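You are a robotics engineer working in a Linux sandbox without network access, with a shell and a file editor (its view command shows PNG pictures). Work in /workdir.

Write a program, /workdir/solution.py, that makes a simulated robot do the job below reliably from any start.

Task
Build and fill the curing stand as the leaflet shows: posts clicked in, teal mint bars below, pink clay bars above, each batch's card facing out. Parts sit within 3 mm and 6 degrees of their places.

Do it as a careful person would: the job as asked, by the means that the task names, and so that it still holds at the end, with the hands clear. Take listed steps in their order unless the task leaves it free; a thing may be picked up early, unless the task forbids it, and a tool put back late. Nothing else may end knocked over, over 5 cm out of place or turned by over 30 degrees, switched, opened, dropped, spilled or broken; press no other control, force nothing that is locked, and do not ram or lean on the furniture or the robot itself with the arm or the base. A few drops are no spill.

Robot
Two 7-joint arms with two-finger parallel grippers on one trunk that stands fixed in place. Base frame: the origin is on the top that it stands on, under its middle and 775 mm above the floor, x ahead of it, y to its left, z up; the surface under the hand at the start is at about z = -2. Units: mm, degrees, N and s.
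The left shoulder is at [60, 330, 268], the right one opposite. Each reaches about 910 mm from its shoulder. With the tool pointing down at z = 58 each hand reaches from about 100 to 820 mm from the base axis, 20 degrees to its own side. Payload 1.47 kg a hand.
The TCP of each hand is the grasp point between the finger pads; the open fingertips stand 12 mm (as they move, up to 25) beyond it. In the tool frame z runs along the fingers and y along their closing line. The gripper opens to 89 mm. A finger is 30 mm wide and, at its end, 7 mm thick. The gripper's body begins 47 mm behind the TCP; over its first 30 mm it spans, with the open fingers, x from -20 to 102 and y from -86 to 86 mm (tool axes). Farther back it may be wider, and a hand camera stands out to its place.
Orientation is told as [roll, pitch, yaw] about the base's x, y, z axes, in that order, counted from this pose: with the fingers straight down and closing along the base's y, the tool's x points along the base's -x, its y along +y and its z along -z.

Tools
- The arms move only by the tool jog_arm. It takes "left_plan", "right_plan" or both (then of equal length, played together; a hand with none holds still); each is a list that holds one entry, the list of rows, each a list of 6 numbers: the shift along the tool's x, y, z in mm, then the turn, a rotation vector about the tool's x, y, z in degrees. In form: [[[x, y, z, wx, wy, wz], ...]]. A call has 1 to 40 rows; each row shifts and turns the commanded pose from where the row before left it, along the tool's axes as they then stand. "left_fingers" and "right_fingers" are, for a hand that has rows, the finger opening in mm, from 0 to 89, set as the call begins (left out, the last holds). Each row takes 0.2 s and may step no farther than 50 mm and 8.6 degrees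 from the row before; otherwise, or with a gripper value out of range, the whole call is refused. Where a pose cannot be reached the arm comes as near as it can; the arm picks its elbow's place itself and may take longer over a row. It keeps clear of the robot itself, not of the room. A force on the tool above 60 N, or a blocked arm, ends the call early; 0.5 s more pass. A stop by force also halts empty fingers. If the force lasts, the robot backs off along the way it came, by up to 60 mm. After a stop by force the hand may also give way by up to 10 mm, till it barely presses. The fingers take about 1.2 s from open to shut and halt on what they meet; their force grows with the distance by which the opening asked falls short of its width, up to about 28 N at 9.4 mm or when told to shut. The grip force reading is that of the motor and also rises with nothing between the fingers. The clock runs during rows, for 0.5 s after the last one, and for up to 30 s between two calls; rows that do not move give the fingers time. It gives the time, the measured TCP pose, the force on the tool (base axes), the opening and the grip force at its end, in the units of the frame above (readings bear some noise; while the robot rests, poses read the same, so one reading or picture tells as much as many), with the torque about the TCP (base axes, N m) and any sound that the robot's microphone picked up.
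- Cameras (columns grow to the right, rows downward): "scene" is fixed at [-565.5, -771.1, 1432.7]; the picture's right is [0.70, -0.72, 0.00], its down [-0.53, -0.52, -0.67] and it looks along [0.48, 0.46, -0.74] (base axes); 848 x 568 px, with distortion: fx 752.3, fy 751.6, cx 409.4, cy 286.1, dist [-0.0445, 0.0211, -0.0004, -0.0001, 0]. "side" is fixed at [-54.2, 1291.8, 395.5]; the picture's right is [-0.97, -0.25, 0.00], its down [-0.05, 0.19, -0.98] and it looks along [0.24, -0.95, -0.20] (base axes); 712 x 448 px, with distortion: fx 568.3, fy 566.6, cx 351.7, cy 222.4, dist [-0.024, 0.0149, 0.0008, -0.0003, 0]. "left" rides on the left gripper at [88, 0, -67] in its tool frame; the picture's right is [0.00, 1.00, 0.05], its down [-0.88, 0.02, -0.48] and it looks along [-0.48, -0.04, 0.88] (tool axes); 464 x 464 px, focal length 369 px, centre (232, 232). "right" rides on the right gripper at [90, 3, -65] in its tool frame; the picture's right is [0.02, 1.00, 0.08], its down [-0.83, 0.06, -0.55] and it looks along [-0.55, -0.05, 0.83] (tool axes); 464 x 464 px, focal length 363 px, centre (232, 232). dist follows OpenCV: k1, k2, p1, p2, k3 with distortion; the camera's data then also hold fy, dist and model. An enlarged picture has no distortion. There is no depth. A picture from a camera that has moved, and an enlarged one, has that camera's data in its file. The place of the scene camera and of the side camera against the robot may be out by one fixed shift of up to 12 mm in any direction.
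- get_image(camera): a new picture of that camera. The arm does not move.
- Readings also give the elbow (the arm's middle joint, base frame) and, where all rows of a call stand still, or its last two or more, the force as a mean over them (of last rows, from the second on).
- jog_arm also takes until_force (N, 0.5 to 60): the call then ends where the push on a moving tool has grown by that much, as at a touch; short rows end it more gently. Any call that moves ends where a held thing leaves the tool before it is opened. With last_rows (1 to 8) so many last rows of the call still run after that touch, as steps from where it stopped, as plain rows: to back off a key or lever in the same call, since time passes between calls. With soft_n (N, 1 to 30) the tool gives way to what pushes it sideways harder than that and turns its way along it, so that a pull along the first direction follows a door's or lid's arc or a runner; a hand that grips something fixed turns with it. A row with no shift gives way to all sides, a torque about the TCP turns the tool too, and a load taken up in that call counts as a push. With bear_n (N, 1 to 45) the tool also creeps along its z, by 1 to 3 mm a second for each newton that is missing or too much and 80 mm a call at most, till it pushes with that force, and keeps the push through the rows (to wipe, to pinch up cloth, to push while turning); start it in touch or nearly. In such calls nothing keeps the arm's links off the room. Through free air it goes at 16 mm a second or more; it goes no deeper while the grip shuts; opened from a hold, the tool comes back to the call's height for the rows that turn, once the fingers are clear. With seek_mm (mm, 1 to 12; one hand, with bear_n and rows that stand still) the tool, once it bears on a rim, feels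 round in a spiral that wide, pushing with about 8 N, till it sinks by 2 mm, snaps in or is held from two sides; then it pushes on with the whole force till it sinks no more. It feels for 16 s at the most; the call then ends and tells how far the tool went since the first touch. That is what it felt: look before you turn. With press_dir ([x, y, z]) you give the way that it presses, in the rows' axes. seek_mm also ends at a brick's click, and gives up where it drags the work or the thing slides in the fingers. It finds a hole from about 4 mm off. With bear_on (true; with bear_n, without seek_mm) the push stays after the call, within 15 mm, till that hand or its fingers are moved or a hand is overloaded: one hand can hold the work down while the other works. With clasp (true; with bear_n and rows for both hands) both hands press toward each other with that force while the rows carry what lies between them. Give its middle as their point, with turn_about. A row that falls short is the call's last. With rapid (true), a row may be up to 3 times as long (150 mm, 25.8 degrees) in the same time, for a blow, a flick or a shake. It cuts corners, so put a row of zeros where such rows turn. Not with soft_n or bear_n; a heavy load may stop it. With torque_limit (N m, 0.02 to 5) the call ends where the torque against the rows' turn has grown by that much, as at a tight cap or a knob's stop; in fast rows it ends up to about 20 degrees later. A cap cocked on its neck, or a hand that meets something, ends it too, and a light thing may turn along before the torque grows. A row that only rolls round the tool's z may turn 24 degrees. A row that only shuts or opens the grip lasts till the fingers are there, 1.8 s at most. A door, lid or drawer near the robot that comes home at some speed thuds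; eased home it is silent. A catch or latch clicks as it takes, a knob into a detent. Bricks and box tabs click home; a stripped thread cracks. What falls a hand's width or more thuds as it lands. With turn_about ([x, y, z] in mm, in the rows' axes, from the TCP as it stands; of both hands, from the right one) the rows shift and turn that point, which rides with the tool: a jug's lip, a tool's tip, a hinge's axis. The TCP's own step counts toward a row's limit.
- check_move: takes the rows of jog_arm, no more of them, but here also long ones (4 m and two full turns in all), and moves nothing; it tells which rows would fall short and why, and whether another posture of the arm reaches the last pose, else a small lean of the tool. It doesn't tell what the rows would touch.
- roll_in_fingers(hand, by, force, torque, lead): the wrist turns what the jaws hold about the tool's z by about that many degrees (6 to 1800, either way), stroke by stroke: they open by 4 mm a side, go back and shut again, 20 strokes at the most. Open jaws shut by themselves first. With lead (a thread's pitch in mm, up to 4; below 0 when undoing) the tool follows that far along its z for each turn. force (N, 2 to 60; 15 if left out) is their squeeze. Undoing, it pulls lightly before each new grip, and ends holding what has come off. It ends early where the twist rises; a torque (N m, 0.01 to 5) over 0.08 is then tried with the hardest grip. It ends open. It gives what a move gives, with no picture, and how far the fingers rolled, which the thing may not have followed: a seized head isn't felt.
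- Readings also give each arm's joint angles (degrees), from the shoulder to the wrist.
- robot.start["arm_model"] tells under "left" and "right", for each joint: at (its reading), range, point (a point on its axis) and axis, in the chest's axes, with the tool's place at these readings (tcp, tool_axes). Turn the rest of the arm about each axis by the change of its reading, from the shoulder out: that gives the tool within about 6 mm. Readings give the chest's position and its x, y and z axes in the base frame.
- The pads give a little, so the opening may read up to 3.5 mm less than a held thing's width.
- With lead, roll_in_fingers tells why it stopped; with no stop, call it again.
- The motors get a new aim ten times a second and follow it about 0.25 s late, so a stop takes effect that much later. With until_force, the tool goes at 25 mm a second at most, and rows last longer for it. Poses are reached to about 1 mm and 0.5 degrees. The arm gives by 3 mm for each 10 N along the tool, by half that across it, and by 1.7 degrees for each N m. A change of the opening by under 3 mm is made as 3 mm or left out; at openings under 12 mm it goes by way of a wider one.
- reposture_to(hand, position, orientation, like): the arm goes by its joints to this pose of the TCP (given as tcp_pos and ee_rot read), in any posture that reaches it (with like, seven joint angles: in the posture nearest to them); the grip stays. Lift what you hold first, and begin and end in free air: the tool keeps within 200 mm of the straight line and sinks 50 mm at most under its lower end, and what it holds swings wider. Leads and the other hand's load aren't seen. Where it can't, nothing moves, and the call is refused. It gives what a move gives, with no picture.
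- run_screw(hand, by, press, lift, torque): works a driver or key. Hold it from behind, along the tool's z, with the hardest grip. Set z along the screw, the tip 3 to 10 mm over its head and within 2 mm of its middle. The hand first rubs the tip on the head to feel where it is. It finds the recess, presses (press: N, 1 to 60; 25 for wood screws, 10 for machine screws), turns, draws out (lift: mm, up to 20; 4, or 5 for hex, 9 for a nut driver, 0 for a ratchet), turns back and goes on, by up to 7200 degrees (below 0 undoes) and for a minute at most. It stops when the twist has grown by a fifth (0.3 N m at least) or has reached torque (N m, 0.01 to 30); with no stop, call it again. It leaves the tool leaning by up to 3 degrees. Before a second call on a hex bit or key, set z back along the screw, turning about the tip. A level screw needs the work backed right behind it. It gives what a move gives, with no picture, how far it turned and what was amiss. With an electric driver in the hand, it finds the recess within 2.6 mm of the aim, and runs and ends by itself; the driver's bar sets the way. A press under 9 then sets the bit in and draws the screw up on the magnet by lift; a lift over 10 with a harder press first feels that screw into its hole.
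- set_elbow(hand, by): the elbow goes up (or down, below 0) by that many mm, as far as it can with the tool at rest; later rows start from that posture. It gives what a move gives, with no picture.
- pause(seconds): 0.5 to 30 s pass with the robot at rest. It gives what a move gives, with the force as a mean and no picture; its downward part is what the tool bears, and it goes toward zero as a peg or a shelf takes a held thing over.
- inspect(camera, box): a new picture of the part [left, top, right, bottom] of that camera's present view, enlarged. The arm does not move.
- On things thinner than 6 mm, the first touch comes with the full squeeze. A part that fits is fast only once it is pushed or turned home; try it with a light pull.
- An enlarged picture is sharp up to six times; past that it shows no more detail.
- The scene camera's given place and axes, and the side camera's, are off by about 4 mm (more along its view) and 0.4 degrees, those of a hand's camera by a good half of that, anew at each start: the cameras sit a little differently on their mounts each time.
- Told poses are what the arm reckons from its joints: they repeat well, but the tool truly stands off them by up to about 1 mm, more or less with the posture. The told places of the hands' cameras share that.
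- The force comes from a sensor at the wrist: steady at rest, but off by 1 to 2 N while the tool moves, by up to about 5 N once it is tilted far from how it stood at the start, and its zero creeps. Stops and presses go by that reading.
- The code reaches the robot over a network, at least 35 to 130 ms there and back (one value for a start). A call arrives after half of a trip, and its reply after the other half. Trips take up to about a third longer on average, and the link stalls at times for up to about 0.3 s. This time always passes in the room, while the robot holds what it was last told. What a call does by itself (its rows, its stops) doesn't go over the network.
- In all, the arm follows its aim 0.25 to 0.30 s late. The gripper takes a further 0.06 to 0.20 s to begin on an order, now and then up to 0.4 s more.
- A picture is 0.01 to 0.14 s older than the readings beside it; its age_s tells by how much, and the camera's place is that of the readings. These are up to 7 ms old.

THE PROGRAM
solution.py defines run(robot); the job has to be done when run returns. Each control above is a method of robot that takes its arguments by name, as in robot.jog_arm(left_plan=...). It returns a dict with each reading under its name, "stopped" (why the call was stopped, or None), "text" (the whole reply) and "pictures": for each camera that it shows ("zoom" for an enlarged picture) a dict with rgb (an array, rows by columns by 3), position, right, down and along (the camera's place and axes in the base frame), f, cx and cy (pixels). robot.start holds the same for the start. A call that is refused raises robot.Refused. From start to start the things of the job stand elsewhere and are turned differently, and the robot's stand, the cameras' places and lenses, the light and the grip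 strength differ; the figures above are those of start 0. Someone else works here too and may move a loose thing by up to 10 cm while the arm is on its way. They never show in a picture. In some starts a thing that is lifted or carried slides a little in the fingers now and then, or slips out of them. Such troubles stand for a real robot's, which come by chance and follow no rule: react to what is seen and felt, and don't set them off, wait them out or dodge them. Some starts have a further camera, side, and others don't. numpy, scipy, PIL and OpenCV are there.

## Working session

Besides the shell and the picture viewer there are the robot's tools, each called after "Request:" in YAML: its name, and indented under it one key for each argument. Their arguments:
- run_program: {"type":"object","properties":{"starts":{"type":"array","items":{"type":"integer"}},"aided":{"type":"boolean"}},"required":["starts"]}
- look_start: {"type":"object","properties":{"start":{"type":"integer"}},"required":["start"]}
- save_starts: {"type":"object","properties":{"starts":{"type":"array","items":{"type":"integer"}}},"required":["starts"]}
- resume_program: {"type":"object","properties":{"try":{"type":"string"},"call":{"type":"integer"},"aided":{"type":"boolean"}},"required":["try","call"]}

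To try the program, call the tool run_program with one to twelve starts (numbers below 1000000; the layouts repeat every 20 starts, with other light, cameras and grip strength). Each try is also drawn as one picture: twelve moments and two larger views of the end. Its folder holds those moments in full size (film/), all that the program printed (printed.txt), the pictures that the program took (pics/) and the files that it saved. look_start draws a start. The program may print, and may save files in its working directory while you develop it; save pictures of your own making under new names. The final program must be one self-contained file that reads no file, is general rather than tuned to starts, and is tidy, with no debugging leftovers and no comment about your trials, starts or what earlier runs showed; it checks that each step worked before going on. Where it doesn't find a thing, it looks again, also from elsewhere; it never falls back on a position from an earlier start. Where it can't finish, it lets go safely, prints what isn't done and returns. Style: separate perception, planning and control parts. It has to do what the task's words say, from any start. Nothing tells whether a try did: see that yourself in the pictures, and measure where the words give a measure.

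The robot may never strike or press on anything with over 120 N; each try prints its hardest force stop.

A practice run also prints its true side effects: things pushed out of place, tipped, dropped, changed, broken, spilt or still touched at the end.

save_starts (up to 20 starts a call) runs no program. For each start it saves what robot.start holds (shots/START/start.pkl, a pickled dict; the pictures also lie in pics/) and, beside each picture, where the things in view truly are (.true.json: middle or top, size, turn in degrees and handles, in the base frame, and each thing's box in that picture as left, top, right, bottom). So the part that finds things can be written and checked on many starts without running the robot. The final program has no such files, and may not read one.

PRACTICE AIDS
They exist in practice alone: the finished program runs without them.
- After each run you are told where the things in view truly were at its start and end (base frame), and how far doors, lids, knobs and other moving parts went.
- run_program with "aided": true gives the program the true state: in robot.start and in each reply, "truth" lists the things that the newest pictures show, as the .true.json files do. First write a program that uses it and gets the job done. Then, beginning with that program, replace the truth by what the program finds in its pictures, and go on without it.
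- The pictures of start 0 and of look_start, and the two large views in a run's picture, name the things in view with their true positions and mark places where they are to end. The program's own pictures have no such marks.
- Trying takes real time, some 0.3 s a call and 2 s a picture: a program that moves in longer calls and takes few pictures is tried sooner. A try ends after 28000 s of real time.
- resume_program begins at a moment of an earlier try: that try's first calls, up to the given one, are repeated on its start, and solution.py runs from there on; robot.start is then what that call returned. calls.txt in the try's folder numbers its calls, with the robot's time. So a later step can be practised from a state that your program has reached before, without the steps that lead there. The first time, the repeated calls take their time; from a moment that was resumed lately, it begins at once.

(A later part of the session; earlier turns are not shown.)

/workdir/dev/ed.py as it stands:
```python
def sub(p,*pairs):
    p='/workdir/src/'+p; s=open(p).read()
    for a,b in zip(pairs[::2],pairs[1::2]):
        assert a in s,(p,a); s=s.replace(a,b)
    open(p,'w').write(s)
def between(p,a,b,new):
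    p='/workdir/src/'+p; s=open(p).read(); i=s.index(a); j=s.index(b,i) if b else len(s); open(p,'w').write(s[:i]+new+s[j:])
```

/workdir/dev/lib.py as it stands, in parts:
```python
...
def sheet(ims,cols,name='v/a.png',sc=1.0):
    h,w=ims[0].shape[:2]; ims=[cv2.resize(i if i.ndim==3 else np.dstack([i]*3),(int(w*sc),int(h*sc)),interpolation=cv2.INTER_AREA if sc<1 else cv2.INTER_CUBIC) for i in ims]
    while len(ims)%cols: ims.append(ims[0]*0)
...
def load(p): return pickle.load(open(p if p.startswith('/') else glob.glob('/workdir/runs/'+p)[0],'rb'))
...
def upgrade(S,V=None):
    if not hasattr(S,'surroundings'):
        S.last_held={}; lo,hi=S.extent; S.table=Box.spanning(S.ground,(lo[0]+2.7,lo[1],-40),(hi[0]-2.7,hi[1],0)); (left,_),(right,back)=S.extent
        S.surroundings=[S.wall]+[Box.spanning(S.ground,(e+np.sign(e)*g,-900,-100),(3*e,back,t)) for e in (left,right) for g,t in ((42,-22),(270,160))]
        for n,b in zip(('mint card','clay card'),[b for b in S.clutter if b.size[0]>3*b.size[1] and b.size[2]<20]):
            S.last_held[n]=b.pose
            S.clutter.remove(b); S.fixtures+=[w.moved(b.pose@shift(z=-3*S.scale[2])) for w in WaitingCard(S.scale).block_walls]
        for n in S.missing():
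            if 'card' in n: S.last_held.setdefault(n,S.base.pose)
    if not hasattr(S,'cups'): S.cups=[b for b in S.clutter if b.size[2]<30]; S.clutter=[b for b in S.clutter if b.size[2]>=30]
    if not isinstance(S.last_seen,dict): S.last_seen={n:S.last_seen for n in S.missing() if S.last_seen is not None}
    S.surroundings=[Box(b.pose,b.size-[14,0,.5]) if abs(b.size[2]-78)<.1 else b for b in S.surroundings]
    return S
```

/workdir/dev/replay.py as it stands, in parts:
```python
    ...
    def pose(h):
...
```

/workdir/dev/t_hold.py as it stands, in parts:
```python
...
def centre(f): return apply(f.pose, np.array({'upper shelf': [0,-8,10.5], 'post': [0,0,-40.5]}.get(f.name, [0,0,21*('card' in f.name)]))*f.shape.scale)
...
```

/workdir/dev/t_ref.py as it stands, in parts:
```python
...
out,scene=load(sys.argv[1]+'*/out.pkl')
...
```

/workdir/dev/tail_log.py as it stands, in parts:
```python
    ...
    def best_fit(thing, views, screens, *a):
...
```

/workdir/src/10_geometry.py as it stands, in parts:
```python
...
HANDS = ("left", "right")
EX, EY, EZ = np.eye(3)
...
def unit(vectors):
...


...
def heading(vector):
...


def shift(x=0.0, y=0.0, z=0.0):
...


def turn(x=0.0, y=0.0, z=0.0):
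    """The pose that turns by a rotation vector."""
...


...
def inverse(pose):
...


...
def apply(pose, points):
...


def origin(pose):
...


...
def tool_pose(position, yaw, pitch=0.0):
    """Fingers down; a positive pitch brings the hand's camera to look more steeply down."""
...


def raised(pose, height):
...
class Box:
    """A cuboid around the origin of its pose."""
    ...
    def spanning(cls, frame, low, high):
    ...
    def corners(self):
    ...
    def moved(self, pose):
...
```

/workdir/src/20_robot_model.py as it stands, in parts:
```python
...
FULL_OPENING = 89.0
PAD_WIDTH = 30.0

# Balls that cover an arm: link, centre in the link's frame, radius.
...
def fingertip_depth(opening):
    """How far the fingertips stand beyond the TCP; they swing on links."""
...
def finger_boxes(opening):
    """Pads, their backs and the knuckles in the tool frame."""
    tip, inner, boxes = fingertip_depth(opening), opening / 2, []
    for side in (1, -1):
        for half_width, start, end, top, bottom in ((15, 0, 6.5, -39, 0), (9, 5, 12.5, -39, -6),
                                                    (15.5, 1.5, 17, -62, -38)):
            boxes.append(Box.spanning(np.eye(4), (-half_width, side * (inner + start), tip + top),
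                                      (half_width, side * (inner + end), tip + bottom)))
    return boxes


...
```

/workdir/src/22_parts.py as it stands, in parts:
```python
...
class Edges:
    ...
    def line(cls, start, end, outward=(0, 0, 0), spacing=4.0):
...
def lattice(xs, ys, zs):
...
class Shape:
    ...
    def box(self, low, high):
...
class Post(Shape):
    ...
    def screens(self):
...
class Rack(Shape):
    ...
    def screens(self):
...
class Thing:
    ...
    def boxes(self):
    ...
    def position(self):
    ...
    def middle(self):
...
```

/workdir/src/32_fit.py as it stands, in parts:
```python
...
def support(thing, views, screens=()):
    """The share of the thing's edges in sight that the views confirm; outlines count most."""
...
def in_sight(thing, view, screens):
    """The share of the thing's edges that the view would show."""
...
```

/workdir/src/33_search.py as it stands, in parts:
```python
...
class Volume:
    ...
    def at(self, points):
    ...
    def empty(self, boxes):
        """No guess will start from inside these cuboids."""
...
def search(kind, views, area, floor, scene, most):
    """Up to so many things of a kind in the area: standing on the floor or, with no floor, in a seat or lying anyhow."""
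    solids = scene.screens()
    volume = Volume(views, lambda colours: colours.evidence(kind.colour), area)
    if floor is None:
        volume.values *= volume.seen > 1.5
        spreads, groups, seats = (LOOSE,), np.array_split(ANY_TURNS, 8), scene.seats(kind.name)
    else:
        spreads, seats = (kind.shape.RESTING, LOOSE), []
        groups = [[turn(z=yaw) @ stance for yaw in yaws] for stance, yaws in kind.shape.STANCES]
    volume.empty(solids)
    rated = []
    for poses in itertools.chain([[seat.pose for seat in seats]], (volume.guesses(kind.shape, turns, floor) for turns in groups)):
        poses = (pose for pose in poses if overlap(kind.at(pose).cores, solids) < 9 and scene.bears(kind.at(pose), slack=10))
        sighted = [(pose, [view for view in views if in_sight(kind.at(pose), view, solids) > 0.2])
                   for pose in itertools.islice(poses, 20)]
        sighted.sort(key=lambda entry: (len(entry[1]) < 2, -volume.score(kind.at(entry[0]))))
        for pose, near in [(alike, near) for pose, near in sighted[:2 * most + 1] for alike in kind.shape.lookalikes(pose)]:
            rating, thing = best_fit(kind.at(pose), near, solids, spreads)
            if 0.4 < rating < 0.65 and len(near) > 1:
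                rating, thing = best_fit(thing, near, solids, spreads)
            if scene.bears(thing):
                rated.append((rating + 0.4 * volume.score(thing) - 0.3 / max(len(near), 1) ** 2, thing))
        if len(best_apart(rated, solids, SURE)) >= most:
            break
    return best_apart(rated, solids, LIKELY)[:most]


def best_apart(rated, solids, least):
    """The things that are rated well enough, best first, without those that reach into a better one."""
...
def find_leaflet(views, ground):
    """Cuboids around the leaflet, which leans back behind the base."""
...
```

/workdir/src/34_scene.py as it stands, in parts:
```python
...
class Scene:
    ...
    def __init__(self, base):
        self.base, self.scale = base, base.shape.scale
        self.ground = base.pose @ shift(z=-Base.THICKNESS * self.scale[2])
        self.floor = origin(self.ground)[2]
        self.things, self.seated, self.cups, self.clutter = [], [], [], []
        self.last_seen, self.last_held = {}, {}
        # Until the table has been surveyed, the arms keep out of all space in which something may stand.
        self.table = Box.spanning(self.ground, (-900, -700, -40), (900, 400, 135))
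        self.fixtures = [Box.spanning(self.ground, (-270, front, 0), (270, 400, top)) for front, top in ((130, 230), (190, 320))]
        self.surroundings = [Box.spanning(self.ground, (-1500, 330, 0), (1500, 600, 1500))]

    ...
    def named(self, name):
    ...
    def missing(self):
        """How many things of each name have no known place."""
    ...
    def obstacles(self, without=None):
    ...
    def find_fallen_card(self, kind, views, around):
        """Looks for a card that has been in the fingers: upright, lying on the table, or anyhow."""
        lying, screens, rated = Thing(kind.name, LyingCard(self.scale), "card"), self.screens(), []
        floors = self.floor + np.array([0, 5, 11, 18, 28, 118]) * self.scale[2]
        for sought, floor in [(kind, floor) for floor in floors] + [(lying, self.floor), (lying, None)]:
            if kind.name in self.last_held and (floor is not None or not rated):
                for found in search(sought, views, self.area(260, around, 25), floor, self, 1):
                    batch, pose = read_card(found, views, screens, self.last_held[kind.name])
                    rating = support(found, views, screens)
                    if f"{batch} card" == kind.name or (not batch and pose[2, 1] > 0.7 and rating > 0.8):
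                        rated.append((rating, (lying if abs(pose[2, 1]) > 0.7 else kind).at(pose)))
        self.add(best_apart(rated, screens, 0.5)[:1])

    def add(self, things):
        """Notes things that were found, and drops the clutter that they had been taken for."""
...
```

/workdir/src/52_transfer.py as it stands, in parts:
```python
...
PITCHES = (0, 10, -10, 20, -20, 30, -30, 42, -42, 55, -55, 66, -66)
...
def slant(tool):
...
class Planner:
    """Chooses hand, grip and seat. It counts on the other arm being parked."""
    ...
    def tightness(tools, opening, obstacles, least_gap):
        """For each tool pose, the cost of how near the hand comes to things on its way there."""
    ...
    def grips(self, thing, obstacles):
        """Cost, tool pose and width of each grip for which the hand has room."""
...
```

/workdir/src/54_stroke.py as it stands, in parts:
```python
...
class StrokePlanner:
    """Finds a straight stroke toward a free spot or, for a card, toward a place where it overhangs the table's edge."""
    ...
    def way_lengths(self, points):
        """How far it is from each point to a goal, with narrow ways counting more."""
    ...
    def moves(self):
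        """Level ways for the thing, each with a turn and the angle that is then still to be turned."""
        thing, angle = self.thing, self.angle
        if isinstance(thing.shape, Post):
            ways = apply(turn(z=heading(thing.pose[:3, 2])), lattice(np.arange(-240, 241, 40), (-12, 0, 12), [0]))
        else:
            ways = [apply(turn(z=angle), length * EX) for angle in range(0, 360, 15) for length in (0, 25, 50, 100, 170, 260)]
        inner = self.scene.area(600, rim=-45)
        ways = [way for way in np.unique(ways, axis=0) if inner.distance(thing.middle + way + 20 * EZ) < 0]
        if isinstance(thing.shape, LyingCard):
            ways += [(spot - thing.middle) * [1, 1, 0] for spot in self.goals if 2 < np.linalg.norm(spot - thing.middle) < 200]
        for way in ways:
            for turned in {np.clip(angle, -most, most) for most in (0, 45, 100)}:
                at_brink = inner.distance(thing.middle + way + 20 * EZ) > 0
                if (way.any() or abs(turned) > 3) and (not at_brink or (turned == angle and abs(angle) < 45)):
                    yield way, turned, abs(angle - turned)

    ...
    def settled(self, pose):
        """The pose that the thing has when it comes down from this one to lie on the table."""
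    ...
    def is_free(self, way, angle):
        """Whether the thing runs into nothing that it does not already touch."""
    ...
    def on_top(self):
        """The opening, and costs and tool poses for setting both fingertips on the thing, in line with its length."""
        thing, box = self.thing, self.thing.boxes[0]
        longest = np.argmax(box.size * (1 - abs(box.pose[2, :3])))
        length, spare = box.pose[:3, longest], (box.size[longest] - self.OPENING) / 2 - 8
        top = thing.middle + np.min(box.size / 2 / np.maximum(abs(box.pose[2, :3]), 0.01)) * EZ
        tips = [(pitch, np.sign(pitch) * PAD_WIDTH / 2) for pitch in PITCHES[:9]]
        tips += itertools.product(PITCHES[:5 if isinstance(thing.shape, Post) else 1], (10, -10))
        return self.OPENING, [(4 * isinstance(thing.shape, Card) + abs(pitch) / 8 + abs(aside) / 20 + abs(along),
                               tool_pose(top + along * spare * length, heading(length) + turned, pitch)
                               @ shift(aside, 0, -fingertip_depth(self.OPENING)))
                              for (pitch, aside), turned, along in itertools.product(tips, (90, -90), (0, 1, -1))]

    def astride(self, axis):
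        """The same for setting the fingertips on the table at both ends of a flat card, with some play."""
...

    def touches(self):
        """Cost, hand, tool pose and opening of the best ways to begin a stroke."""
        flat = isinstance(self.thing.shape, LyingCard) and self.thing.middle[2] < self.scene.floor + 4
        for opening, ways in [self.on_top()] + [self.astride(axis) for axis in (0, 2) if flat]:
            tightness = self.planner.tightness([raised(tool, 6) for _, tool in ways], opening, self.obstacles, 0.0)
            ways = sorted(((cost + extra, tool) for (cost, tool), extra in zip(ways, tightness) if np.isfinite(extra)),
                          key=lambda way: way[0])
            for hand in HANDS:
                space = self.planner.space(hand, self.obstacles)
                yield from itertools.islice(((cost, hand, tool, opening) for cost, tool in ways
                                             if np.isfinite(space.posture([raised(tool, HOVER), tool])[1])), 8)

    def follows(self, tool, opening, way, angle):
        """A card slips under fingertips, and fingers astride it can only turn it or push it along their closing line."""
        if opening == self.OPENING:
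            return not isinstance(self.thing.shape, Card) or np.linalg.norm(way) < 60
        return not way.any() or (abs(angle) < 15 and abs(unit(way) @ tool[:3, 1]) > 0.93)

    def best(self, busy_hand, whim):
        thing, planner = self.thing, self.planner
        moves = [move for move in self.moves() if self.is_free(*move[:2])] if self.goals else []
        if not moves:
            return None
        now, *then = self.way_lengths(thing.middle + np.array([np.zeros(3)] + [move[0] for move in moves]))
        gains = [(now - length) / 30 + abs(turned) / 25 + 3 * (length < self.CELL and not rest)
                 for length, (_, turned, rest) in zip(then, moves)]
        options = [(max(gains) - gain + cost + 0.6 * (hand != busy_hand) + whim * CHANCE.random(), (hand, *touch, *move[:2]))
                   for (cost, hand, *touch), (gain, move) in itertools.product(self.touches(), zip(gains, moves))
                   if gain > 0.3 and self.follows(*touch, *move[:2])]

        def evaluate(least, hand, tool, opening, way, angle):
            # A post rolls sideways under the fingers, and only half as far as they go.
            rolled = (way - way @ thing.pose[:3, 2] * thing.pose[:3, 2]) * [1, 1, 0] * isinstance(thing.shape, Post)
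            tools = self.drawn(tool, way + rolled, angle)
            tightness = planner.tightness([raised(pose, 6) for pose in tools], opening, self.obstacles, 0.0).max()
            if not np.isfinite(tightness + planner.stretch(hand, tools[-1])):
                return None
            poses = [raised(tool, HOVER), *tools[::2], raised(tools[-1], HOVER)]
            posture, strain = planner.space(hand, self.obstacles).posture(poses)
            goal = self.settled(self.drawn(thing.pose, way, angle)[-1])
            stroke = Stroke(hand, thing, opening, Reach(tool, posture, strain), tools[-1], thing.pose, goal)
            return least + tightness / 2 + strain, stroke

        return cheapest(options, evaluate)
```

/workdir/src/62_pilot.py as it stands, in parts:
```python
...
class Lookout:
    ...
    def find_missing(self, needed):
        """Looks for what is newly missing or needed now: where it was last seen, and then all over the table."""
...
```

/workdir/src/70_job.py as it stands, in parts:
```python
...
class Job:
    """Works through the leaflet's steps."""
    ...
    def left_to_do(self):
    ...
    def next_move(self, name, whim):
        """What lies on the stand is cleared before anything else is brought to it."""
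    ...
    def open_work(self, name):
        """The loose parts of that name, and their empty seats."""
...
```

```bash
cd /workdir && grep -v "clay\|card\|update post\|shelf" runs/043_start200/printed.txt | sed -n '20,140p' | cut -c1-150
```

```text
   seat True [ 0.1  0.7 -1.   0.3 -0.1 -0. ] F [-0.3 -0.5  0.3]
   fit9 leave mint bar 1 0.89 [ 2.1  0.4 -0.2 -0.  -0.   0.1] err [ 0.2 -0.7 -0.8] tilt 0
TAKE mint bar right [ 236. -287.   27.] w63 slant 20 cost 5.5 call 129 t 205.3 real 321
   fit10 approach mint bar 1 0.91 [ 0.3  0.  -0.2 -0.   0.   0.2] err [ 0.1  0.1 -0.7] tilt 0
   close mint bar 0.91 needed 0.79 
   fit11 put mint bar 1 0.85 [0.3 0.  0.4 0.2 0.7 0. ] err [ 0.5 -0.3 -0. ] tilt 0
   rack [ 1.4  0.1 -0.  -0.   0.  -0. ] 0.95
   touch touch_down rest [0.8 0.2 5.9] F [-0.2  0.1  0.3] w 62.8
   seat True [ 0.6  0.8 -0.8 -0.  -0.   0. ] F [-0.2  0.1  0.3]
   fit12 leave mint bar 1 0.91 [-1.3 -0.7 -0.  -0.   0.1 -0.1] err [ 0.4 -0.7 -0.6] tilt 0
TAKE mint bar right [ 363. -201.   25.] w63 slant 10 cost 4.5 call 146 t 234.9 real 353
   fit13 approach mint bar 1 0.93 [-0.4 -0.3  0.  -0.  -0.1 -0. ] err [ 0.2  0.  -1.6] tilt 0
   fit14 approach post 1 0.92 [ 0.3  0.3  0.  -0.1  0.  -1. ] 
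   fit15 approach post 1 0.90 [ 3.7 -1.7 -2.1  0.  -0.2  9. ] 
   close mint bar 0.90 needed 0.81 
   fit16 put mint bar 1 0.73 [ 0.1  0.   0.7 -0.1  1.5 -0. ] err [-0.6  0.4 -0.4] tilt 0
   rack [ 0.7 -0.4  0.   0.  -0.  -0. ] 0.95
   touch touch_down rest [0.9 0.2 5.3] F [-0.6 -0.5  0.4] w 62.8
   seat True [-0.3 -0.9 -0.3  0.  -0.1  0.1] F [-0.6 -0.5  0.4]
   fit17 leave mint bar 1 0.70 [ 0.3 -0.2 -0.4 -0.  -0.   0.1] err [-0.   0.3 -0.9] tilt 0
TAKE mint bar left [  66. -215.   27.] w23 slant 20 cost 8.1 call 164 t 268.2 real 391
   fit18 approach mint bar 1 0.80 [-0.9 -1.9 -0.1  0.1  0.  -0.3] err [ 1.2  1.2 -0.5] tilt 0
   close mint bar 0.86 needed 0.68 
X DROP mint bar [-12.    8.5  40. ] 181
   TROUBLE 185 the mint bar slipped out of the fingers
Looking again: the mint bar slipped out of the fingers.
   fit24 update mint bar 4 0.82 [-2.6  0.2  0.3  0.   0.2 -0.4] 
   fit25 update mint bar 4 0.35 [ 0.4  0.5  1.1 -0.   0.1 -2.4] 
   fit26 update mint bar 4 0.66 [-0.6 -0.5  0.6 -0.7 -6.7  0.1] 
  saved s027
  searched 4 [390.8 158.3  37.6] False missing {'mint bar': 1}
  searched 4 [390.8 158.3  37.6] True missing {'mint bar': 1}
   fit29 update mint bar 4 0.82 [-0.2 -0.7  1.2 -0.  -0.2  0.5] 
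   fit42 update mint bar 3 0.84 [-0.8 -0.1 -2.2 -0.  -0.   0. ] 
   fit43 update mint bar 2 0.71 [-2.1  0.1 -1.4  0.  -0.   0.7] 
   fit44 update mint bar 3 0.47 [-5.7  0.9 -1.9  0.1  0.1  2.2] 
   fit45 update mint bar 2 0.56 [ 3.5 -0.2  2.3  0.  -0.   2.9] 
  saved s046
  searched 10 None False missing {'mint bar': 1}
  searched 10 None True missing {'mint bar': 1}
TAKE mint bar left [185. 391.  28.] w23 slant 20 cost 13.8 call 229 t 374.3 real 513
   REFUSED reposture_to 231 it found no way there; nothing moved
   REFUSED reposture_to 232 it found no way there; nothing moved
   REFUSED reposture_to 233 it found no way there; nothing moved
   fit47 approach mint bar 1 0.94 [-0.6  0.2  0.   0.1 -0.  -0.5] err [-0.4  0.1  0.8] tilt 0
   close mint bar 0.90 needed 0.82 
   fit48 put mint bar 1 0.71 [-0.1  0.  -0.1 -0.8  0.2  0. ] err [1.5 0.8 0.4] tilt 1
   rack [-0.4  0.2  0.  -0.   0.   0. ] 0.87
   touch touch_down rest [-0.4 -0.7 23.8] F [ 0.2 -0.1 -0.7] w 22.3
   seat False [-14.3   0.5 -36.3  -0.1   0.4  -0. ] F [ 0.2 -0.1 -0.7]
   fit49 put mint bar 1 0.79 [-0.1  0.1  0.3  0.3 -0.  -0. ] err [1.  1.  1.2] tilt 1
   rack [-0.5 -0.   0.1 -0.   0.  -0. ] 0.86
   touch touch_down rest [ 0.3  0.1 20.7] F [0.1 0.1 0.1] w 22.3
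   seat False [-12.4  -0.3 -33.7  -0.   -0.1  -0.1] F [0.1 0.1 0.1]
   fit50 put mint bar 1 0.75 [ 0.  -0.3 -0.1 -0.2  0.   0. ] err [1.5 0.3 1.2] tilt 1
   rack [-0.5 -0.3  0.1 -0.   0.  -0.1] 0.86
   touch touch_down rest [ 0.1 -0.1 20.6] F [0.4 0.6 0.3] w 22.3
   seat False [-12.7  -0.  -33.5  -0.1   0.1  -0.1] F [0.4 0.6 0.3]
   fit51 put mint bar 1 0.74 [ 0.   0.1  0.3  0.4 -0.2 -0. ] err [1.4 0.3 1. ] tilt 1
   rack [-0.5 -0.2  0.1 -0.   0.  -0. ] 0.85
   touch touch_down rest [ 0.2  0.1 20.8] F [0.2 0.6 0.1] w 22.3
   seat False [-12.4  -0.1 -33.8   0.2  -0.4  -0.1] F [0.2 0.6 0.1]
   fit52 put mint bar 1 0.89 [ 0.1  0.2 -0.5 -0.1 -0.1  0.1] err [ 1.1 -0.2  0.9] tilt 0
   touch touch_down rest [0.5 0.6 6.6] F [ 0.3 -0.3  0.3] w 22.3
   fit53 leave mint bar 1 0.93 [ 0.7  0.4  0.9 -0.  -0.   0.3] err [-0.   0.8 -0.3] tilt 0
   fit55 update mint bar 4 0.84 [-2.2  0.7 -0.1 -0.1 -0.  -0.1] 
   fit56 update mint bar 4 0.38 [-0.9  0.7 -3.2 -0.  -0.1  2.5] 
   fit57 update mint bar 4 0.39 [-2.7 -0.9 -2.  -0.  -0.1  3.9] 
   fit58 update mint bar 4 0.38 [-0.5 -1.3 -1.6  0.  -0.   1.5] 
  saved s059
  searched 4 [389.8  51.3  37.6] False missing {'mint bar': 1}
  searched 4 [389.8  51.3  37.6] True missing {'mint bar': 1}
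TAKE mint bar left [282. 408.  27.] w63 slant 10 cost 2.9 call 284 t 466.8 real 616
   fit60 approach mint bar 1 0.94 [-0.2  0.2 -0.1  0.  -0.1 -0.1] err [-0.3  0.7 -0.4] tilt 0
   close mint bar 0.90 needed 0.82 
   fit61 put mint bar 1 0.60 [-0.3  0.2 -0.   0.3 -1.1  0.1] err [0.  1.1 0.7] tilt 0
   rack [ 0.4 -0.   0.  -0.   0.  -0.1] 0.88
   touch touch_down rest [-0.3 -0.3 20.1] F [ 0.2 -0.3 -0.9] w 62.8
   seat False [ -7.2  -0.1 -34.6   0.1   0.7  -0.4] F [ 0.2 -0.3 -0.9]
X DROP mint bar [38.2 22.2 40. ] 302
   TROUBLE 306 the mint bar slipped out of the fingers
Looking again: the mint bar slipped out of the fingers.
   fit66 update mint bar 4 0.33 [-0.8  0.6 -0.3 -0.2 -0.1  1.6] 
   fit67 update mint bar 4 0.37 [ 0.5 -1.1  1.5  0.1 -0.  -1.9] 
   fit68 update mint bar 4 0.38 [ 0.  -0.6  1.1  0.1 -0.1  3.5] 
  saved s069
  searched 4 [432.8 176.4  37.6] False missing {'mint bar': 1}
  searched 4 [432.8 176.4  37.6] True missing {'mint bar': 1}
   fit83 update mint bar 3 0.87 [-0.8  0.  -2.9 -0.  -0.   0.1] 
   fit84 update mint bar 3 0.43 [-0.3 -0.7 -1.5  0.1 -0.1  2.3] 
   fit85 update mint bar 4 0.40 [-1.2  1.6 -0.7 -0.1 -0.   1.7] 
   fit86 update mint bar 4 0.41 [-1.6  0.9 -0.9  0.1 -0.   0.7] 
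   fit87 update mint bar 4 0.78 [ 0.  -0.2 -0.4 -0.   0.  -0.1] 
  saved s088
  searched 10 None False missing {'mint bar': 1}
  searched 10 None True missing {'mint bar': 1}
TAKE post left [455. 272. 106.] w14 slant 0 cost 0.8 call 355 t 582.9 real 741
   fit89 approach post 1 0.83 [ 0.5  0.4 -0.1  0.   0.  -1.8] 
   fit90 approach post 1 0.79 [ 0.3  0.9 -0.6  0.1 -0.1 -7. ] 
   close post 0.88 needed 0.67 
   fit91 put post 1 0.89 [ 0.1  0.2 -0.3  0.   0.  -0. ] 
   touch touch_down rest [0.2 0.3 5.9] F [ 0.1 -0.4  0.5] w 13.9
   fit92 leave post 1 0.87 [-0.1  0.8  0.3  0.   0.1  1.3] 
TAKE mint bar left [485. 222.  10.] w63 slant 0 cost 5.0 call 374 t 636.3 real 787
   fit93 approach mint bar 1 0.89 [-0.5 -0.9  0.2  0.2 -0.1 -0. ] err [-0.9  0.9  0.1] tilt 90
   close mint bar 0.83 needed 0.77 
   fit94 put mint bar 1 0.93 [ 0.5  0.1  0.7  0.1 -1.1  0.1] err [ 0.3  0.1 -0. ] tilt 90
   touch touch_down rest [0.3 0.3 6.4] F [ 0.1 -0.5  0.1] w 62.8
   fit95 leave mint bar 1 0.95 [-1.2  0.3  0.2 -0.2 -0.1  0. ] err [0.6 0.1 0.1] tilt 90
TAKE mint bar left [ 106. -135.   10.] w63 slant 55 cost 13.0 call 393 t 667.1 real 816
   fit96 approach mint bar 1 0.84 [-0.7  0.2  0.1 -0.2  0.1 -0. ] err [0.7 0.3 0.8] tilt 90
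   close mint bar 0.91 needed 0.72 
   REFUSED reposture_to 402 it found no way there; nothing moved
   fit97 put mint bar 1 0.77 [ 1.   0.   0.1  0.4 -0.6 -0.1] err [-0.1  0.8 -0.4] tilt 1
   rack [ 0.6  0.   0.  -0.   0.  -0.1] 0.77
   touch touch_down rest [-0.6 -0.3 20.9] F [0.1 0.  0. ] w 62.8
   seat False [-20.7  -0.9 -29.6  -0.3  -0.2   0.3] F [0.1 0.  0. ]
   fit98 put mint bar 1 0.77 [ 0.2 -0.  -0.   0.   0.1 -0. ] err [0.4 1.5 0.2] tilt 1
   rack [ 0.5 -0.2  0.1 -0.   0.  -0.1] 0.79
   touch touch_down rest [ 0.3  0.3 19.9] F [-0.4 -0.6 -0.8] w 62.8
   seat False [-19.6   0.1 -29.1   0.    0.3  -0.3] F [-0.4 -0.6 -0.8]
```

```bash
cd /workdir && cat src/62_pilot.py; cat > dev/t_leaf.py <<'E'
exec(open('/workdir/dev/lib.py').read())
for c in sys.argv[1:]:
    S,V,around=load(c+'.pkl'); S=upgrade(S)
    if len(V)<7: continue
    new=find_leaflet(V,S.ground)
    f=lambda b: apply(inverse(S.ground),b.corners())[[0,1,4,5]].round()
    print(c,len(V),(f(new[0])-f(S.fixtures[0])).tolist() if new else None)
    if new:
        S.fixtures[0]=new[0]; n=len(S.things); m=S.missing()
        for tb in (False,True): S.find_missing(V,around,tb)
        print('   ',m,'->',S.missing(),[(x.name,x.position.round(),support(x,V,S.screens(x)).round(2)) for x in S.things[n:]])
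E
python3 dev/t_leaf.py 043_start207/s026 043_start207/s101 043_start207/s155 043_start200/s046 043_start201/s108
```

```text
class Pilot:
    """Moves one arm at a time through free space, with the other one parked."""

    def __init__(self, rig):
        self.rig = rig
        self.scene = self.planner = None

    def adopt(self, scene):
        arms = self.rig.arms
        self.scene = scene
        self.planner = Planner(scene, {arm.hand: arm.chain for arm in arms}, {arm.hand: arm.shunned for arm in arms})

    def space(self, arm):
        other = self.rig.other(arm)
        obstacles = self.scene.obstacles() if self.scene else UNSEEN_ROOM
        return Space(arm.chain, obstacles, other.chain.body(other.joints), arm.load, arm.shunned)

    def travel(self, arm, posture):
        """Takes the arm to a posture. One that it cannot get to is shunned from then on."""
        for _ in range(2):
            there = abs(posture - arm.joints).max() < 1
            route = [] if there else self.space(arm).route(arm.joints, posture, arm.shape, arm.visited[-8:])
            halt = posture if route is None else next((joints for joints in route if not self.swing(arm, joints)), None)
            if halt is None:
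                arm.visited += route
                return
            arm.shunned.append(halt)
        raise Trouble(f"the {arm.hand} arm found no free way")

    def swing(self, arm, joints, halvings=2):
        """Turns all joints evenly and tells whether that worked. A way that bows far or is declined is gone in parts."""
        tools = arm.chain.tool(even_turn(arm.joints, joints))
        path = tools[:, :3, 3]
        chord = np.linspace(path[0], path[-1], len(path))
        if np.linalg.norm(path - chord, axis=1).max() < 170 and path[:, 2].min() > chord[:, 2].min() - 35:
            reply = arm.reposture(joints)
            if reply is not None:
                return not reply["stopped"]
            if not halvings:
                return arm.follow(tools[1:])
            halvings -= 1
        return all(self.swing(arm, part, halvings) for part in ((arm.joints + joints) / 2, joints))

    def park(self, arm):
        self.travel(arm, self.planner.parked[arm.hand])

    def hover(self, arm, reach, opening):
        self.park(self.rig.other(arm))
        self.travel(arm, reach.posture)
        arm.set_fingers(opening)

    def face(self, arm, target, distance, angles):
        """Turns the hand's camera on a target from one of several directions, each a heading and a slant."""
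        space, sight, options = self.space(arm), unit([0, -0.15, 1]), []
        along = arm.mount.pose[:3, :3] @ sight
        for yaw, lean in angles:
            pose = tool_pose([0, 0, 0], yaw, heading([along[2], -along[0]]) - lean)
            pose = shift(*target - apply(pose @ arm.mount.pose, distance * sight)) @ pose
            if space.obstacles.gaps(pose, arm.shape)[0] > 15:
                posture, cost = space.posture([pose], arm.joints)
                if cost < 6:
                    in_the_way = arm.chain.obstructs(posture, origin(pose @ arm.mount.pose), target)
                    options.append((cost + abs(lean - angles[0][1]) / 10 + 8 * in_the_way, posture))
        for _, posture in sorted(options, key=lambda option: option[0])[:3]:
            with suppress(Trouble):
                self.travel(arm, posture)
                arm.set_fingers(FULL_OPENING)
                return True
        return False


UNSEEN_ROOM = Obstacles([Box.spanning(np.eye(4), (-1500, -1500, -40), (1500, 1500, 180))])
FROM_ABOVE = list(itertools.product(range(0, 360, 45), (0, 22)))


class Lookout:
    """Takes the pictures from which the scene is known."""
    SURVEY_SPOTS = np.array([(170, -270, 0), (170, 20, 0), (380, 200, 0), (480, 40, 0), (450, -250, 0)], float)

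    def __init__(self, pilot):
        self.pilot, self.rig = pilot, pilot.rig
        self.sides = dict(zip(self.rig.arms, (-1, 1)))
        self.not_found = {}

    def get_to_know(self):
        base, views = self.measure_base()
        scene = Scene(base)
        scene.survey(views)
        self.pilot.adopt(scene)
        return scene

    def measure_base(self):
        """Finds and measures the base and corrects the cameras on it. Gives the base and views of the whole table."""
        base, views = self.find_base()
        self.pilot.adopt(Scene(base))
        fingertips = [pair for arm in self.rig.arms for pair in arm.fingertip_views()]
        wide, close = views + self.survey_views(), []
        for turned in (0, 35, -35):
            base = find_base(wide) or base
            self.pilot.adopt(Scene(base))
            for arm in self.rig.arms:
                arm.mount.correction = np.eye(4)
                self.study_base(arm, turned, wide, close)
            measured = calibrate(calibrate(base, wide, fingertips, (10, 6, 3)), wide + close, fingertips, (3, 1.5, 1))
            if all(is_borne_out(measured, [view for view in close if view.mount is arm.mount]) for arm in self.rig.arms):
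                return measured, wide
        raise Trouble("the base could not be measured")

    def find_base(self):
        """Looks over the table until the whole base has been in sight. Gives its rough place, and the views."""
        base, views = None, []
        for ahead, aside, yaw in ((400, 130, 25), (330, 300, 0), (480, 200, 45)):
            for arm, side in self.sides.items():
                if self.pilot.face(arm, np.array([ahead, -side * aside, 0]), 600, [(side * yaw, 16)]):
                    views.append(arm.view())
            base = find_base(views) or base
            if base and len(views) > 1 and any(in_sight(base, view, []) > 0.9 for view in views):
                break
        if base is None:
            raise Trouble("the base is not in sight")
        return base, views

    def study_base(self, arm, turned, wide, close):
        """Adds views of the whole base and of both of its ends from several sides."""
        ground = self.pilot.scene.ground
        self.pilot.park(self.rig.other(arm))
        for around, lean in ((20, 25), (90, 30), (160, 0), (90, -20)):
            yaw = heading(ground[:3, 1]) + self.sides[arm] * around + turned
            if self.pilot.face(arm, apply(ground, 20 * EZ), 410, [(yaw + extra, lean) for extra in (0, 20, -20)]):
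                wide.append(arm.view())
                close += [arm.view(apply(ground, [end, 0, 20]) + 60 * BALL_POINTS) for end in (-150, 150)]

    def survey_views(self, scatter=0.0):
        views = []
        for arm, side in self.sides.items():
            self.pilot.park(self.rig.other(arm))
            for spot in self.SURVEY_SPOTS * [side, 1, 1]:
                target = apply(self.pilot.scene.ground, spot + CHANCE.uniform(-scatter, scatter, 3) * [1, 1, 0])
                if self.pilot.face(arm, target, 520, FROM_ABOVE):
                    views.append(arm.view())
        return views

    def views_around(self, point):
        """Views of a place from up to four sides."""
        views, first = [], CHANCE.uniform(0, 90)
        for arm in sorted(self.rig.arms, key=lambda arm: abs(np.linalg.norm((point - arm.chain.shoulder)[:2]) - 380)):
            for yaw in first + np.arange(0, 360, 90) if len(views) < 3 else []:
                with suppress(Trouble):
                    self.pilot.park(self.rig.other(arm))
                if self.pilot.face(arm, point, 430, [(yaw, 20), (yaw + 180, -20), (yaw + 30, 12)]):
                    views.append(arm.view())
        return views

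    def look_around(self, point):
        scene = self.pilot.scene
        point = np.r_[point[:2], scene.floor + 40]
        self.update(self.views_around(point), point)

    def find_missing(self, needed):
        """Looks for what is newly missing or needed now: where it was last seen, and then all over the table."""
        scene = self.pilot.scene

        def sought():
            return [name for name, count in scene.missing().items() if name == needed or count > self.not_found.get(name, 0)]

        for name in sought():
            if name in scene.last_seen and name in sought():
                self.look_around(scene.last_seen[name])
        if sought():
            self.update(self.survey_views(scatter=70), None)
        self.not_found = scene.missing()

    def update(self, views, around):
        scene = self.pilot.scene
        for thing in list(scene.things):
            if around is None or np.linalg.norm((thing.position - around)[:2]) < 200:
                scene.confirm(thing, views)
        for tumbled in (False, True) if views else ():
            scene.find_missing(views, around, tumbled)


043_start207/s026 10 [[2.0, 5.0, 0.0], [-7.0, -110.0, -209.0], [-302.0, 33.0, 0.0], [-313.0, -82.0, -209.0]]
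    {'mint bar': 1} -> {} [('mint bar', array([596.,  -6.,  38.]), np.float64(0.86))]
043_start207/s101 10 [[5.0, 5.0, 0.0], [-3.0, -82.0, -158.0], [-224.0, 30.0, 0.0], [-234.0, -56.0, -158.0]]
    {'mint bar': 1} -> {} [('mint bar', array([596.,  -5.,  38.]), np.float64(0.81))]
043_start207/s155 10 [[5.0, 2.0, 0.0], [0.0, 7.0, -6.0], [4.0, 19.0, 0.0], [-3.0, 25.0, -6.0]]
    {'mint bar': 1} -> {} [('mint bar', array([596.,  -5.,  38.]), np.float64(0.83))]
043_start200/s046 10 [[0.0, -3.0, 0.0], [1.0, -81.0, -136.0], [-201.0, -7.0, 0.0], [-200.0, -85.0, -136.0]]
    {'mint bar': 1} -> {} [('mint bar', array([393., 153.,  63.]), np.float64(0.58))]
043_start201/s108 10 [[-3.0, 5.0, 0.0], [0.0, 9.0, -5.0], [-6.0, -2.0, 0.0], [-3.0, 2.0, -5.0]]
    {'post': 1} -> {} [('post', array([560., 340.,  -2.]), np.float64(0.56))]
```

```bash
cd /workdir && grep -n "fixtures" src/*.py dev/*.py | grep -v "^dev/t_\|^dev/tail\|^dev/lib" | cut -c1-170; grep -n "def tool_pose" -A8 src/*.py; grep -n "class Thing" -A50 src/22_parts.py; cat dev/ed.py
```

```text
src/34_scene.py:20:        self.fixtures = [Box.spanning(self.ground, (-270, front, 0), (270, 400, top)) for front, top in ((130, 230), (190, 320))]
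src/34_scene.py:29:        self.fixtures = find_leaflet(views, self.ground)
src/34_scene.py:62:        return Obstacles([self.table] + self.surroundings + self.fixtures + self.cups + self.clutter
src/34_scene.py:74:        return self.fixtures + [box for thing in things for box in thing.screens]
src/34_scene.py:169:            self.fixtures += [box.moved(thing.pose) for box in thing.shape.block_walls]
src/10_geometry.py:79:def tool_pose(position, yaw, pitch=0.0):
src/10_geometry.py-80-    """Fingers down; a positive pitch brings the hand's camera to look more steeply down."""
src/10_geometry.py-81-    return level_pose(position, yaw) @ turn(y=pitch) @ TOOL_DOWN
src/10_geometry.py-82-
src/10_geometry.py-83-
src/10_geometry.py-84-def raised(pose, height):
src/10_geometry.py-85-    return shift(z=height) @ pose
src/10_geometry.py-86-
src/10_geometry.py-87-
342:class Thing:
343-    """A part at its place. Its colour is one of those that Colours knows."""
344-    name: str
345-    shape: Shape
346-    colour: str
347-    pose: np.ndarray = None
348-    times_taken: int = 0
349-
350-    @property
351-    def boxes(self):
352-        return [box.moved(self.pose) for box in self.shape.boxes]
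353-
354-    @property
355-    def cores(self):
356-        return [box.moved(self.pose) for box in self.shape.cores]
357-
358-    @property
359-    def screens(self):
360-        """The cuboids that hide what lies behind the thing."""
361-        return [box.moved(self.pose) for box in getattr(self.shape, "screens", self.shape.boxes)]
362-
363-    @property
364-    def position(self):
365-        return origin(self.pose)
366-
367-    @property
368-    def lifted(self):
369-        return self.shape.lifted(self.pose)
370-
371-    @property
372-    def middle(self):
373-        return origin(self.boxes[0].pose)
374-
375-    def at(self, pose):
376-        return Thing(self.name, self.shape, self.colour, pose)
377-
378-
379-@dataclass(eq=False)
380-class Seat:
381-    """A place for a part of that name, on a rack or on the table. The part goes so deep into it."""
382-    name: str
383-    pose: np.ndarray
384-    rack: Thing = None
385-    depth: float = 0.0
386-
387-    def misfit(self, thing):
388-        """How far a thing is from sitting here, as a share of 3 mm or of 6 degrees."""
389-        tilt = min(np.linalg.norm(step_between(self.pose @ turned, thing.pose)[3:]) for turned in thing.shape.SYMMETRIES)
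390-        if isinstance(thing.shape, Post):
391-            tilt = angle_between(thing.pose[:3, 2], EZ)
392-        return max(np.linalg.norm(thing.position - origin(self.pose)) / 3, tilt / 6)
def sub(p,*pairs):
    p='/workdir/src/'+p; s=open(p).read()
    for a,b in zip(pairs[::2],pairs[1::2]):
        assert a in s,(p,a); s=s.replace(a,b)
    open(p,'w').write(s)
def between(p,a,b,new):
    p='/workdir/src/'+p; s=open(p).read(); i=s.index(a); j=s.index(b,i) if b else len(s); open(p,'w').write(s[:i]+new+s[j:])
```

```bash
cd /workdir && python3 - <<'E'
exec(open('/workdir/dev/ed.py').read())
sub('34_scene.py',
"self.things, self.seated, self.cups, self.clutter = [], [], [], []","self.things, self.seated, self.cups, self.blocks, self.clutter = [], [], [], [], []",
"        self.fixtures = [Box.spanning(self.ground, (-270","        self.leaflet = [Box.spanning(self.ground, (-270",
"self.fixtures = find_leaflet","self.leaflet = find_leaflet",
"self.surroundings + self.fixtures + self.cups + self.clutter","self.surroundings + self.leaflet + self.cups + self.blocks + self.clutter",
"""        return self.fixtures + [box for thing in things for box in thing.screens]
""","""        return self.leaflet + self.blocks + [box for thing in things for box in thing.screens]

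    def solids(self):
        \"\"\"The cuboids that no thing can lie in. The leaflet stands loose and gives way to what falls against it.\"\"\"
        return [box.moved(shift(*25 * self.ground[:3, 1])) for box in self.leaflet] + self.screens()[len(self.leaflet):]
""",
"self.fixtures += [box.moved","self.blocks += [box.moved",
"self.add(best_apart(rated, screens, 0.5)[:1])","self.add(best_apart(rated, self.solids(), 0.5)[:1])")
sub('33_search.py',
"    solids = scene.screens()\n","    screens, solids = scene.screens(), scene.solids()\n",
"volume.empty(solids)","volume.empty(screens)",
"in_sight(kind.at(pose), view, solids)","in_sight(kind.at(pose), view, screens)",
"best_fit(kind.at(pose), near, solids, spreads)","best_fit(kind.at(pose), near, screens, spreads)",
"best_fit(thing, near, solids, spreads)","best_fit(thing, near, screens, spreads)")
sub('54_stroke.py',
"""            ways = apply(turn(z=heading(thing.pose[:3, 2])), lattice(np.arange(-240, 241, 40), (-12, 0, 12), [0]))
""","""            ways = np.r_[lattice(np.arange(-240, 241, 40), [0], [0]), lattice([0], (-12, 12), [0])]
            ways = apply(turn(z=heading(thing.pose[:3, 2])), ways)
""",
"""        return self.OPENING, [(4 * isinstance(thing.shape, Card) + abs(pitch) / 8 + abs(aside) / 20 + abs(along),
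""","""        return self.OPENING, [(4 + abs(pitch) / 8 + abs(aside) / 20 + abs(along),
""",
"""    def touches(self):
""","""    def behind(self):
        \"\"\"The same for setting the shut fingertips down with their back to one of the thing's sides.\"\"\"
        thing, ways = self.thing, []
        corners = np.concatenate([box.corners() for box in thing.boxes]) - thing.middle
        axes = thing.pose[:3, 2:3].T if isinstance(thing.shape, Post) else thing.pose[:3, :3].T
        for side in [unit(axis * [1, 1, 0]) for axis in np.r_[axes, -axes] if abs(axis[2]) < 0.75]:
            spot = thing.middle + ((corners @ side).max() + FINGER_THICKNESS + self.PLAY) * side + corners[:, 2].min() * EZ
            for pitch, aside, turned in itertools.product(PITCHES[:5], (0, 9, -9), (90, -90)):
                tool = tool_pose(spot, heading(side) + turned, pitch) @ shift(aside, 0, -fingertip_depth(0))
                lowest = min(apply(tool, box.corners())[:, 2].min() for box in finger_boxes(0))
                ways.append((abs(pitch) / 8 + abs(aside) / 20, raised(tool, spot[2] - lowest)))
        return 0.0, ways

    def touches(self):
""",
"""        for opening, ways in [self.on_top()] + [self.astride(axis) for axis in (0, 2) if flat]:
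""","""        for opening, ways in [self.on_top()] + ([self.astride(0), self.astride(2)] if flat else [self.behind()]):
""")
between('54_stroke.py',"    def follows(","    def best(",'''    def follows(self, tool, opening, way, angle):
        """A thing slips under fingertips, and fingers beside it can only push it along their closing line."""
        if opening == self.OPENING:
            return np.linalg.norm(way) < (20 if isinstance(self.thing.shape, Post) else 60)
        if not opening:
            return not angle and unit(way) @ tool[:3, 1] * np.sign((self.thing.middle - origin(tool)) @ tool[:3, 1]) > 0.93
        return not way.any() or (abs(angle) < 15 and abs(unit(way) @ tool[:3, 1]) > 0.93)

''')
sub('20_robot_model.py',"PAD_WIDTH = 30.0\n","PAD_WIDTH, FINGER_THICKNESS = 30.0, 12.5\n","(9, 5, 12.5, -39, -6)","(9, 5, FINGER_THICKNESS, -39, -6)")
for f in ('dev/lib.py','dev/tail_log.py'):
    s=open(f).read()
    s=s.replace("    S.surroundings=[Box(b.pose,b.size-[14","    if not hasattr(S,'leaflet'): S.leaflet=S.fixtures[:1]; S.blocks=S.fixtures[1:]\n    S.surroundings=[Box(b.pose,b.size-[14")
    open(f,'w').write(s)
E
cat > dev/t_plan.py <<'E'
exec(open('/workdir/dev/lib.py').read())
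for c in sys.argv[1:]:
    D=load(c+'.pkl')
    if isinstance(D,dict): S=upgrade(D['scene'])
    else:
        S,V,around=D; S=upgrade(S); n=len(S.things)
        for tb in (False,True): S.find_missing(V,around,tb)
        print('found',[(x.name,x.position.round(),support(x,V,S.screens(x)).round(2)) for x in S.things[n:]])
    job=Job.__new__(Job); job.scene=S; job.busy_hand='left'; job.pilot=_types.SimpleNamespace(planner=Planner(S,CHAINS,{h:[] for h in HANDS}))
    name=next(iter(job.left_to_do())); t=time.process_time()
    loose,seats=job.open_work(name)
    if os.environ.get('LAST'): m=job.pilot.planner.next_move(S.things[-1:],seats,'left',0)
    else:
        try: m=job.next_move(name,0)
        except Trouble as e: m=None; print(e)
    print(c,name,type(m).__name__,'%.1fs'%(time.process_time()-t))
    if isinstance(m,Stroke): print('   ',m.hand,m.thing.name,m.thing.middle,'open',m.opening,'tool',origin(m.reach.tool),'>',origin(m.end),'slant %.0f'%slant(m.end),m.end[:3,1])
    elif m: print('   ',m.hand,m.thing.name,m.thing.middle,'w',m.width,'slant %.0f'%slant(m.reach.tool),m.cost,'rack' if m.seats[0].rack else 'aside')
E
python3 dev/t_plan.py 043_start201/state0468 037_start108/state0354; LAST=1 python3 dev/t_plan.py 043_start207/s007 043_start207/s026; python3 dev/t_plan.py 043_start214/state0249
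```

```text
043_start201/state0468 post Stroke 1.5s
    left post [553.33 259.64   0.12] open 0.0 tool [551.5  349.72  16.86] > [548.31 309.84  16.86] slant 0 [0.08 1.   0.  ]
037_start108/state0354 post Stroke 1.7s
    left post [513.51 296.56  -5.31] open 28.0 tool [513.51 296.56  27.01] > [537.51 296.71  27.01] slant 0 [ 0.01 -1.    0.  ]
found [('mint bar', array([596.,  -5.,  37.]), np.float64(0.91))]
043_start207/s007 mint bar Picking 0.7s
    left mint bar [595.79  -5.48  36.78] w 25.029377465166775 slant 42 8.018489148238444 rack
found [('mint bar', array([596.,  -6.,  38.]), np.float64(0.9))]
043_start207/s026 mint bar Picking 0.7s
    left mint bar [595.93  -5.5   38.02] w 25.029377465166775 slant 42 7.847138791362202 rack
043_start214/state0249 mint bar Picking 6.0s
    right mint bar [371.31 359.24  10.2 ] w 53.74012777889471 slant 20 15.216210918566503 aside
```

```bash
cd /workdir && cat > dev/t_top.py <<'E'
exec(open('/workdir/dev/lib.py').read())
def top(S,centre,extra=(),sc=1.4,h=230):
    n=int(2*h*sc); im=np.full((n,n,3),255,np.uint8)
    px=lambda p:(np.c_[centre[1]-p[:,1],centre[0]-p[:,0]]*sc+n/2).astype(np.int32)
    for b,col in [(b,(0,0,0)) for b in S.obstacles().boxes[1:]]+list(extra):
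        cv2.polylines(im,[cv2.convexHull(px(b.corners()))],True,col,1,cv2.LINE_AA)
    return im
if __name__=='__main__':
  ims=[]
  for c in sys.argv[1:]:
    S=upgrade(load(c+'.pkl')['scene']); P=Planner(S,CHAINS,{h:[] for h in HANDS})
    post=[p for p in S.named('post') if p.pose[2,2]<.7][0]
    SP=StrokePlanner(P,post,S.seats('post')); op,ways=SP.behind()
    ti=P.tightness([raised(t,6) for _,t in ways],op,SP.obstacles,0.0)
    print(c,post.middle,post.pose[:3,2]); 
    for (cost,t),x in zip(ways,ti):
        if np.isfinite(x): print('  ',origin(t),t[:3,0],'%.1f %.1f'%(cost,x))
    for m in SP.moves():
        t=time.process_time(); g=list(P.grips(post.at(SP.settled(shift(*m[0])@post.pose)),SP.obstacles))
        print('  move',m[0],SP.is_free(*m[:2]),'%.0f'%SP.way_lengths(post.middle[None]+m[0])[0],len(g),'%.2f'%(time.process_time()-t))
    ims.append(top(S,post.middle,[(b,(255,0,0)) for b in post.boxes]))
  sheet(ims,2)
E
python3 dev/t_top.py 043_start201/state0468 037_start108/state0354
```

```text
043_start201/state0468 [553.33 259.64   0.12] [0.08 1.   0.  ]
   [560.47 349.    16.86] [-1.    0.08  0.  ] 0.0 1.2
   [551.5  349.72  16.86] [-1.    0.08  0.  ] 0.5 0.9
   [569.44 348.28  16.86] [-1.    0.08  0.  ] 0.5 2.2
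   [556.28 349.33  19.1 ] [-0.98  0.08 -0.17] 1.2 0.3
   [547.44 350.04  19.1 ] [-0.98  0.08 -0.17] 1.7 1.2
   [565.11 348.63  19.1 ] [-0.98  0.08 -0.17] 1.7 0.3
   [543.79 350.33  20.53] [ 0.94 -0.07  0.34] 3.0 3.1
   [552.22 349.66  20.53] [-0.94  0.07 -0.34] 2.5 0.3
   [543.79 350.33  20.53] [-0.94  0.07 -0.34] 3.0 1.4
   [560.65 348.99  20.53] [-0.94  0.07 -0.34] 3.0 0.3
  move [ -19.11 -239.24    0.  ] True 2249 0 0.28
  move [ -15.93 -199.36    0.  ] True 2292 0 0.26
  move [ -12.74 -159.49    0.  ] True 2027 0 0.25
  move [-11.96   0.96   0.  ] True 1015 0 0.18
  move [  -9.56 -119.62    0.  ] True 1602 0 0.22
  move [ -6.37 -79.75   0.  ] True 1230 0 0.19
  move [ -3.19 -39.87   0.  ] True 991 0 0.17
  move [ 3.19 39.87  0.  ] True 1130 0 0.14
  move [ 6.37 79.75  0.  ] True 673 14 0.13
  move [  9.56 119.62   0.  ] True 456 26 0.13
  move [11.96 -0.96  0.  ] False 1163 0 0.17
  move [ 12.74 159.49   0.  ] True 401 30 0.12
  move [ 15.93 199.36   0.  ] True 397 29 0.15
  move [ 19.11 239.24   0.  ] True 422 13 0.15
037_start108/state0354 [513.51 296.56  -5.31] [-0.01  1.    0.  ]
   [512.99 379.65  11.34] [1.   0.01 0.  ] 0.0 1.5
   [512.99 379.65  11.34] [-1.   -0.01  0.  ] 0.0 1.5
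   [521.99 379.71  11.34] [1.   0.01 0.  ] 0.5 1.5
   [503.99 379.59  11.34] [-1.   -0.01  0.  ] 0.5 1.5
   [503.99 379.59  11.34] [1.   0.01 0.  ] 0.5 1.5
   [521.99 379.71  11.34] [-1.   -0.01  0.  ] 0.5 1.5
   [508.78 379.62  13.57] [0.98 0.01 0.17] 1.2 1.5
   [517.19 379.68  13.57] [-0.98 -0.01  0.17] 1.2 1.5
   [517.65 379.68  13.57] [0.98 0.01 0.17] 1.7 1.5
   [508.33 379.62  13.57] [-0.98 -0.01  0.17] 1.7 1.5
   [499.92 379.57  13.57] [0.98 0.01 0.17] 1.7 1.5
   [526.05 379.73  13.57] [-0.98 -0.01  0.17] 1.7 1.5
   [517.19 379.68  13.57] [ 0.98  0.01 -0.17] 1.2 1.5
   [508.78 379.62  13.57] [-0.98 -0.01 -0.17] 1.2 3.4
   [526.05 379.73  13.57] [ 0.98  0.01 -0.17] 1.7 1.5
   [499.92 379.57  13.57] [-0.98 -0.01 -0.17] 1.7 3.4
   [508.33 379.62  13.57] [ 0.98  0.01 -0.17] 1.7 1.5
   [517.65 379.68  13.57] [-0.98 -0.01 -0.17] 1.7 3.4
   [504.71 379.6   15.01] [0.94 0.01 0.34] 2.5 1.5
   [521.27 379.7   15.01] [-0.94 -0.01  0.34] 2.5 1.5
   [513.17 379.65  15.01] [0.94 0.01 0.34] 3.0 1.5
   [512.81 379.65  15.01] [-0.94 -0.01  0.34] 3.0 1.5
   [496.25 379.55  15.01] [0.94 0.01 0.34] 3.0 1.5
   [529.72 379.76  15.01] [-0.94 -0.01  0.34] 3.0 1.5
   [521.27 379.7   15.01] [ 0.94  0.01 -0.34] 2.5 1.5
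   [529.72 379.76  15.01] [ 0.94  0.01 -0.34] 3.0 1.5
   [512.81 379.65  15.01] [ 0.94  0.01 -0.34] 3.0 1.5
   [526.98 232.3   13.57] [-0.98 -0.01  0.17] 1.7 2.8
   [513.73 232.21  15.01] [-0.94 -0.01  0.34] 3.0 3.3
  move [-12.    -0.08   0.  ] True 709 0 0.16
  move [ -1.5 240.    0. ] True 192 59 0.11
  move [ -1.25 200.     0.  ] True 193 55 0.11
  move [ -1. 160.   0.] True 225 54 0.13
  move [ -0.75 120.     0.  ] True 267 55 0.14
  move [-0.5 80.   0. ] True 505 28 0.16
  move [-0.25 40.    0.  ] True 754 0 0.17
  move [  0.25 -40.     0.  ] True 434 7 0.19
  move [  0.5 -80.    0. ] True 453 14 0.20
  move [   0.75 -120.      0.  ] True 846 0 0.23
  move [   1. -160.    0.] True 1283 0 0.29
  move [   1.25 -200.      0.  ] True 1719 0 0.28
  move [   1.5 -240.     0. ] True 2047 0 0.26
  move [12.    0.08  0.  ] True 689 0 0.15
```

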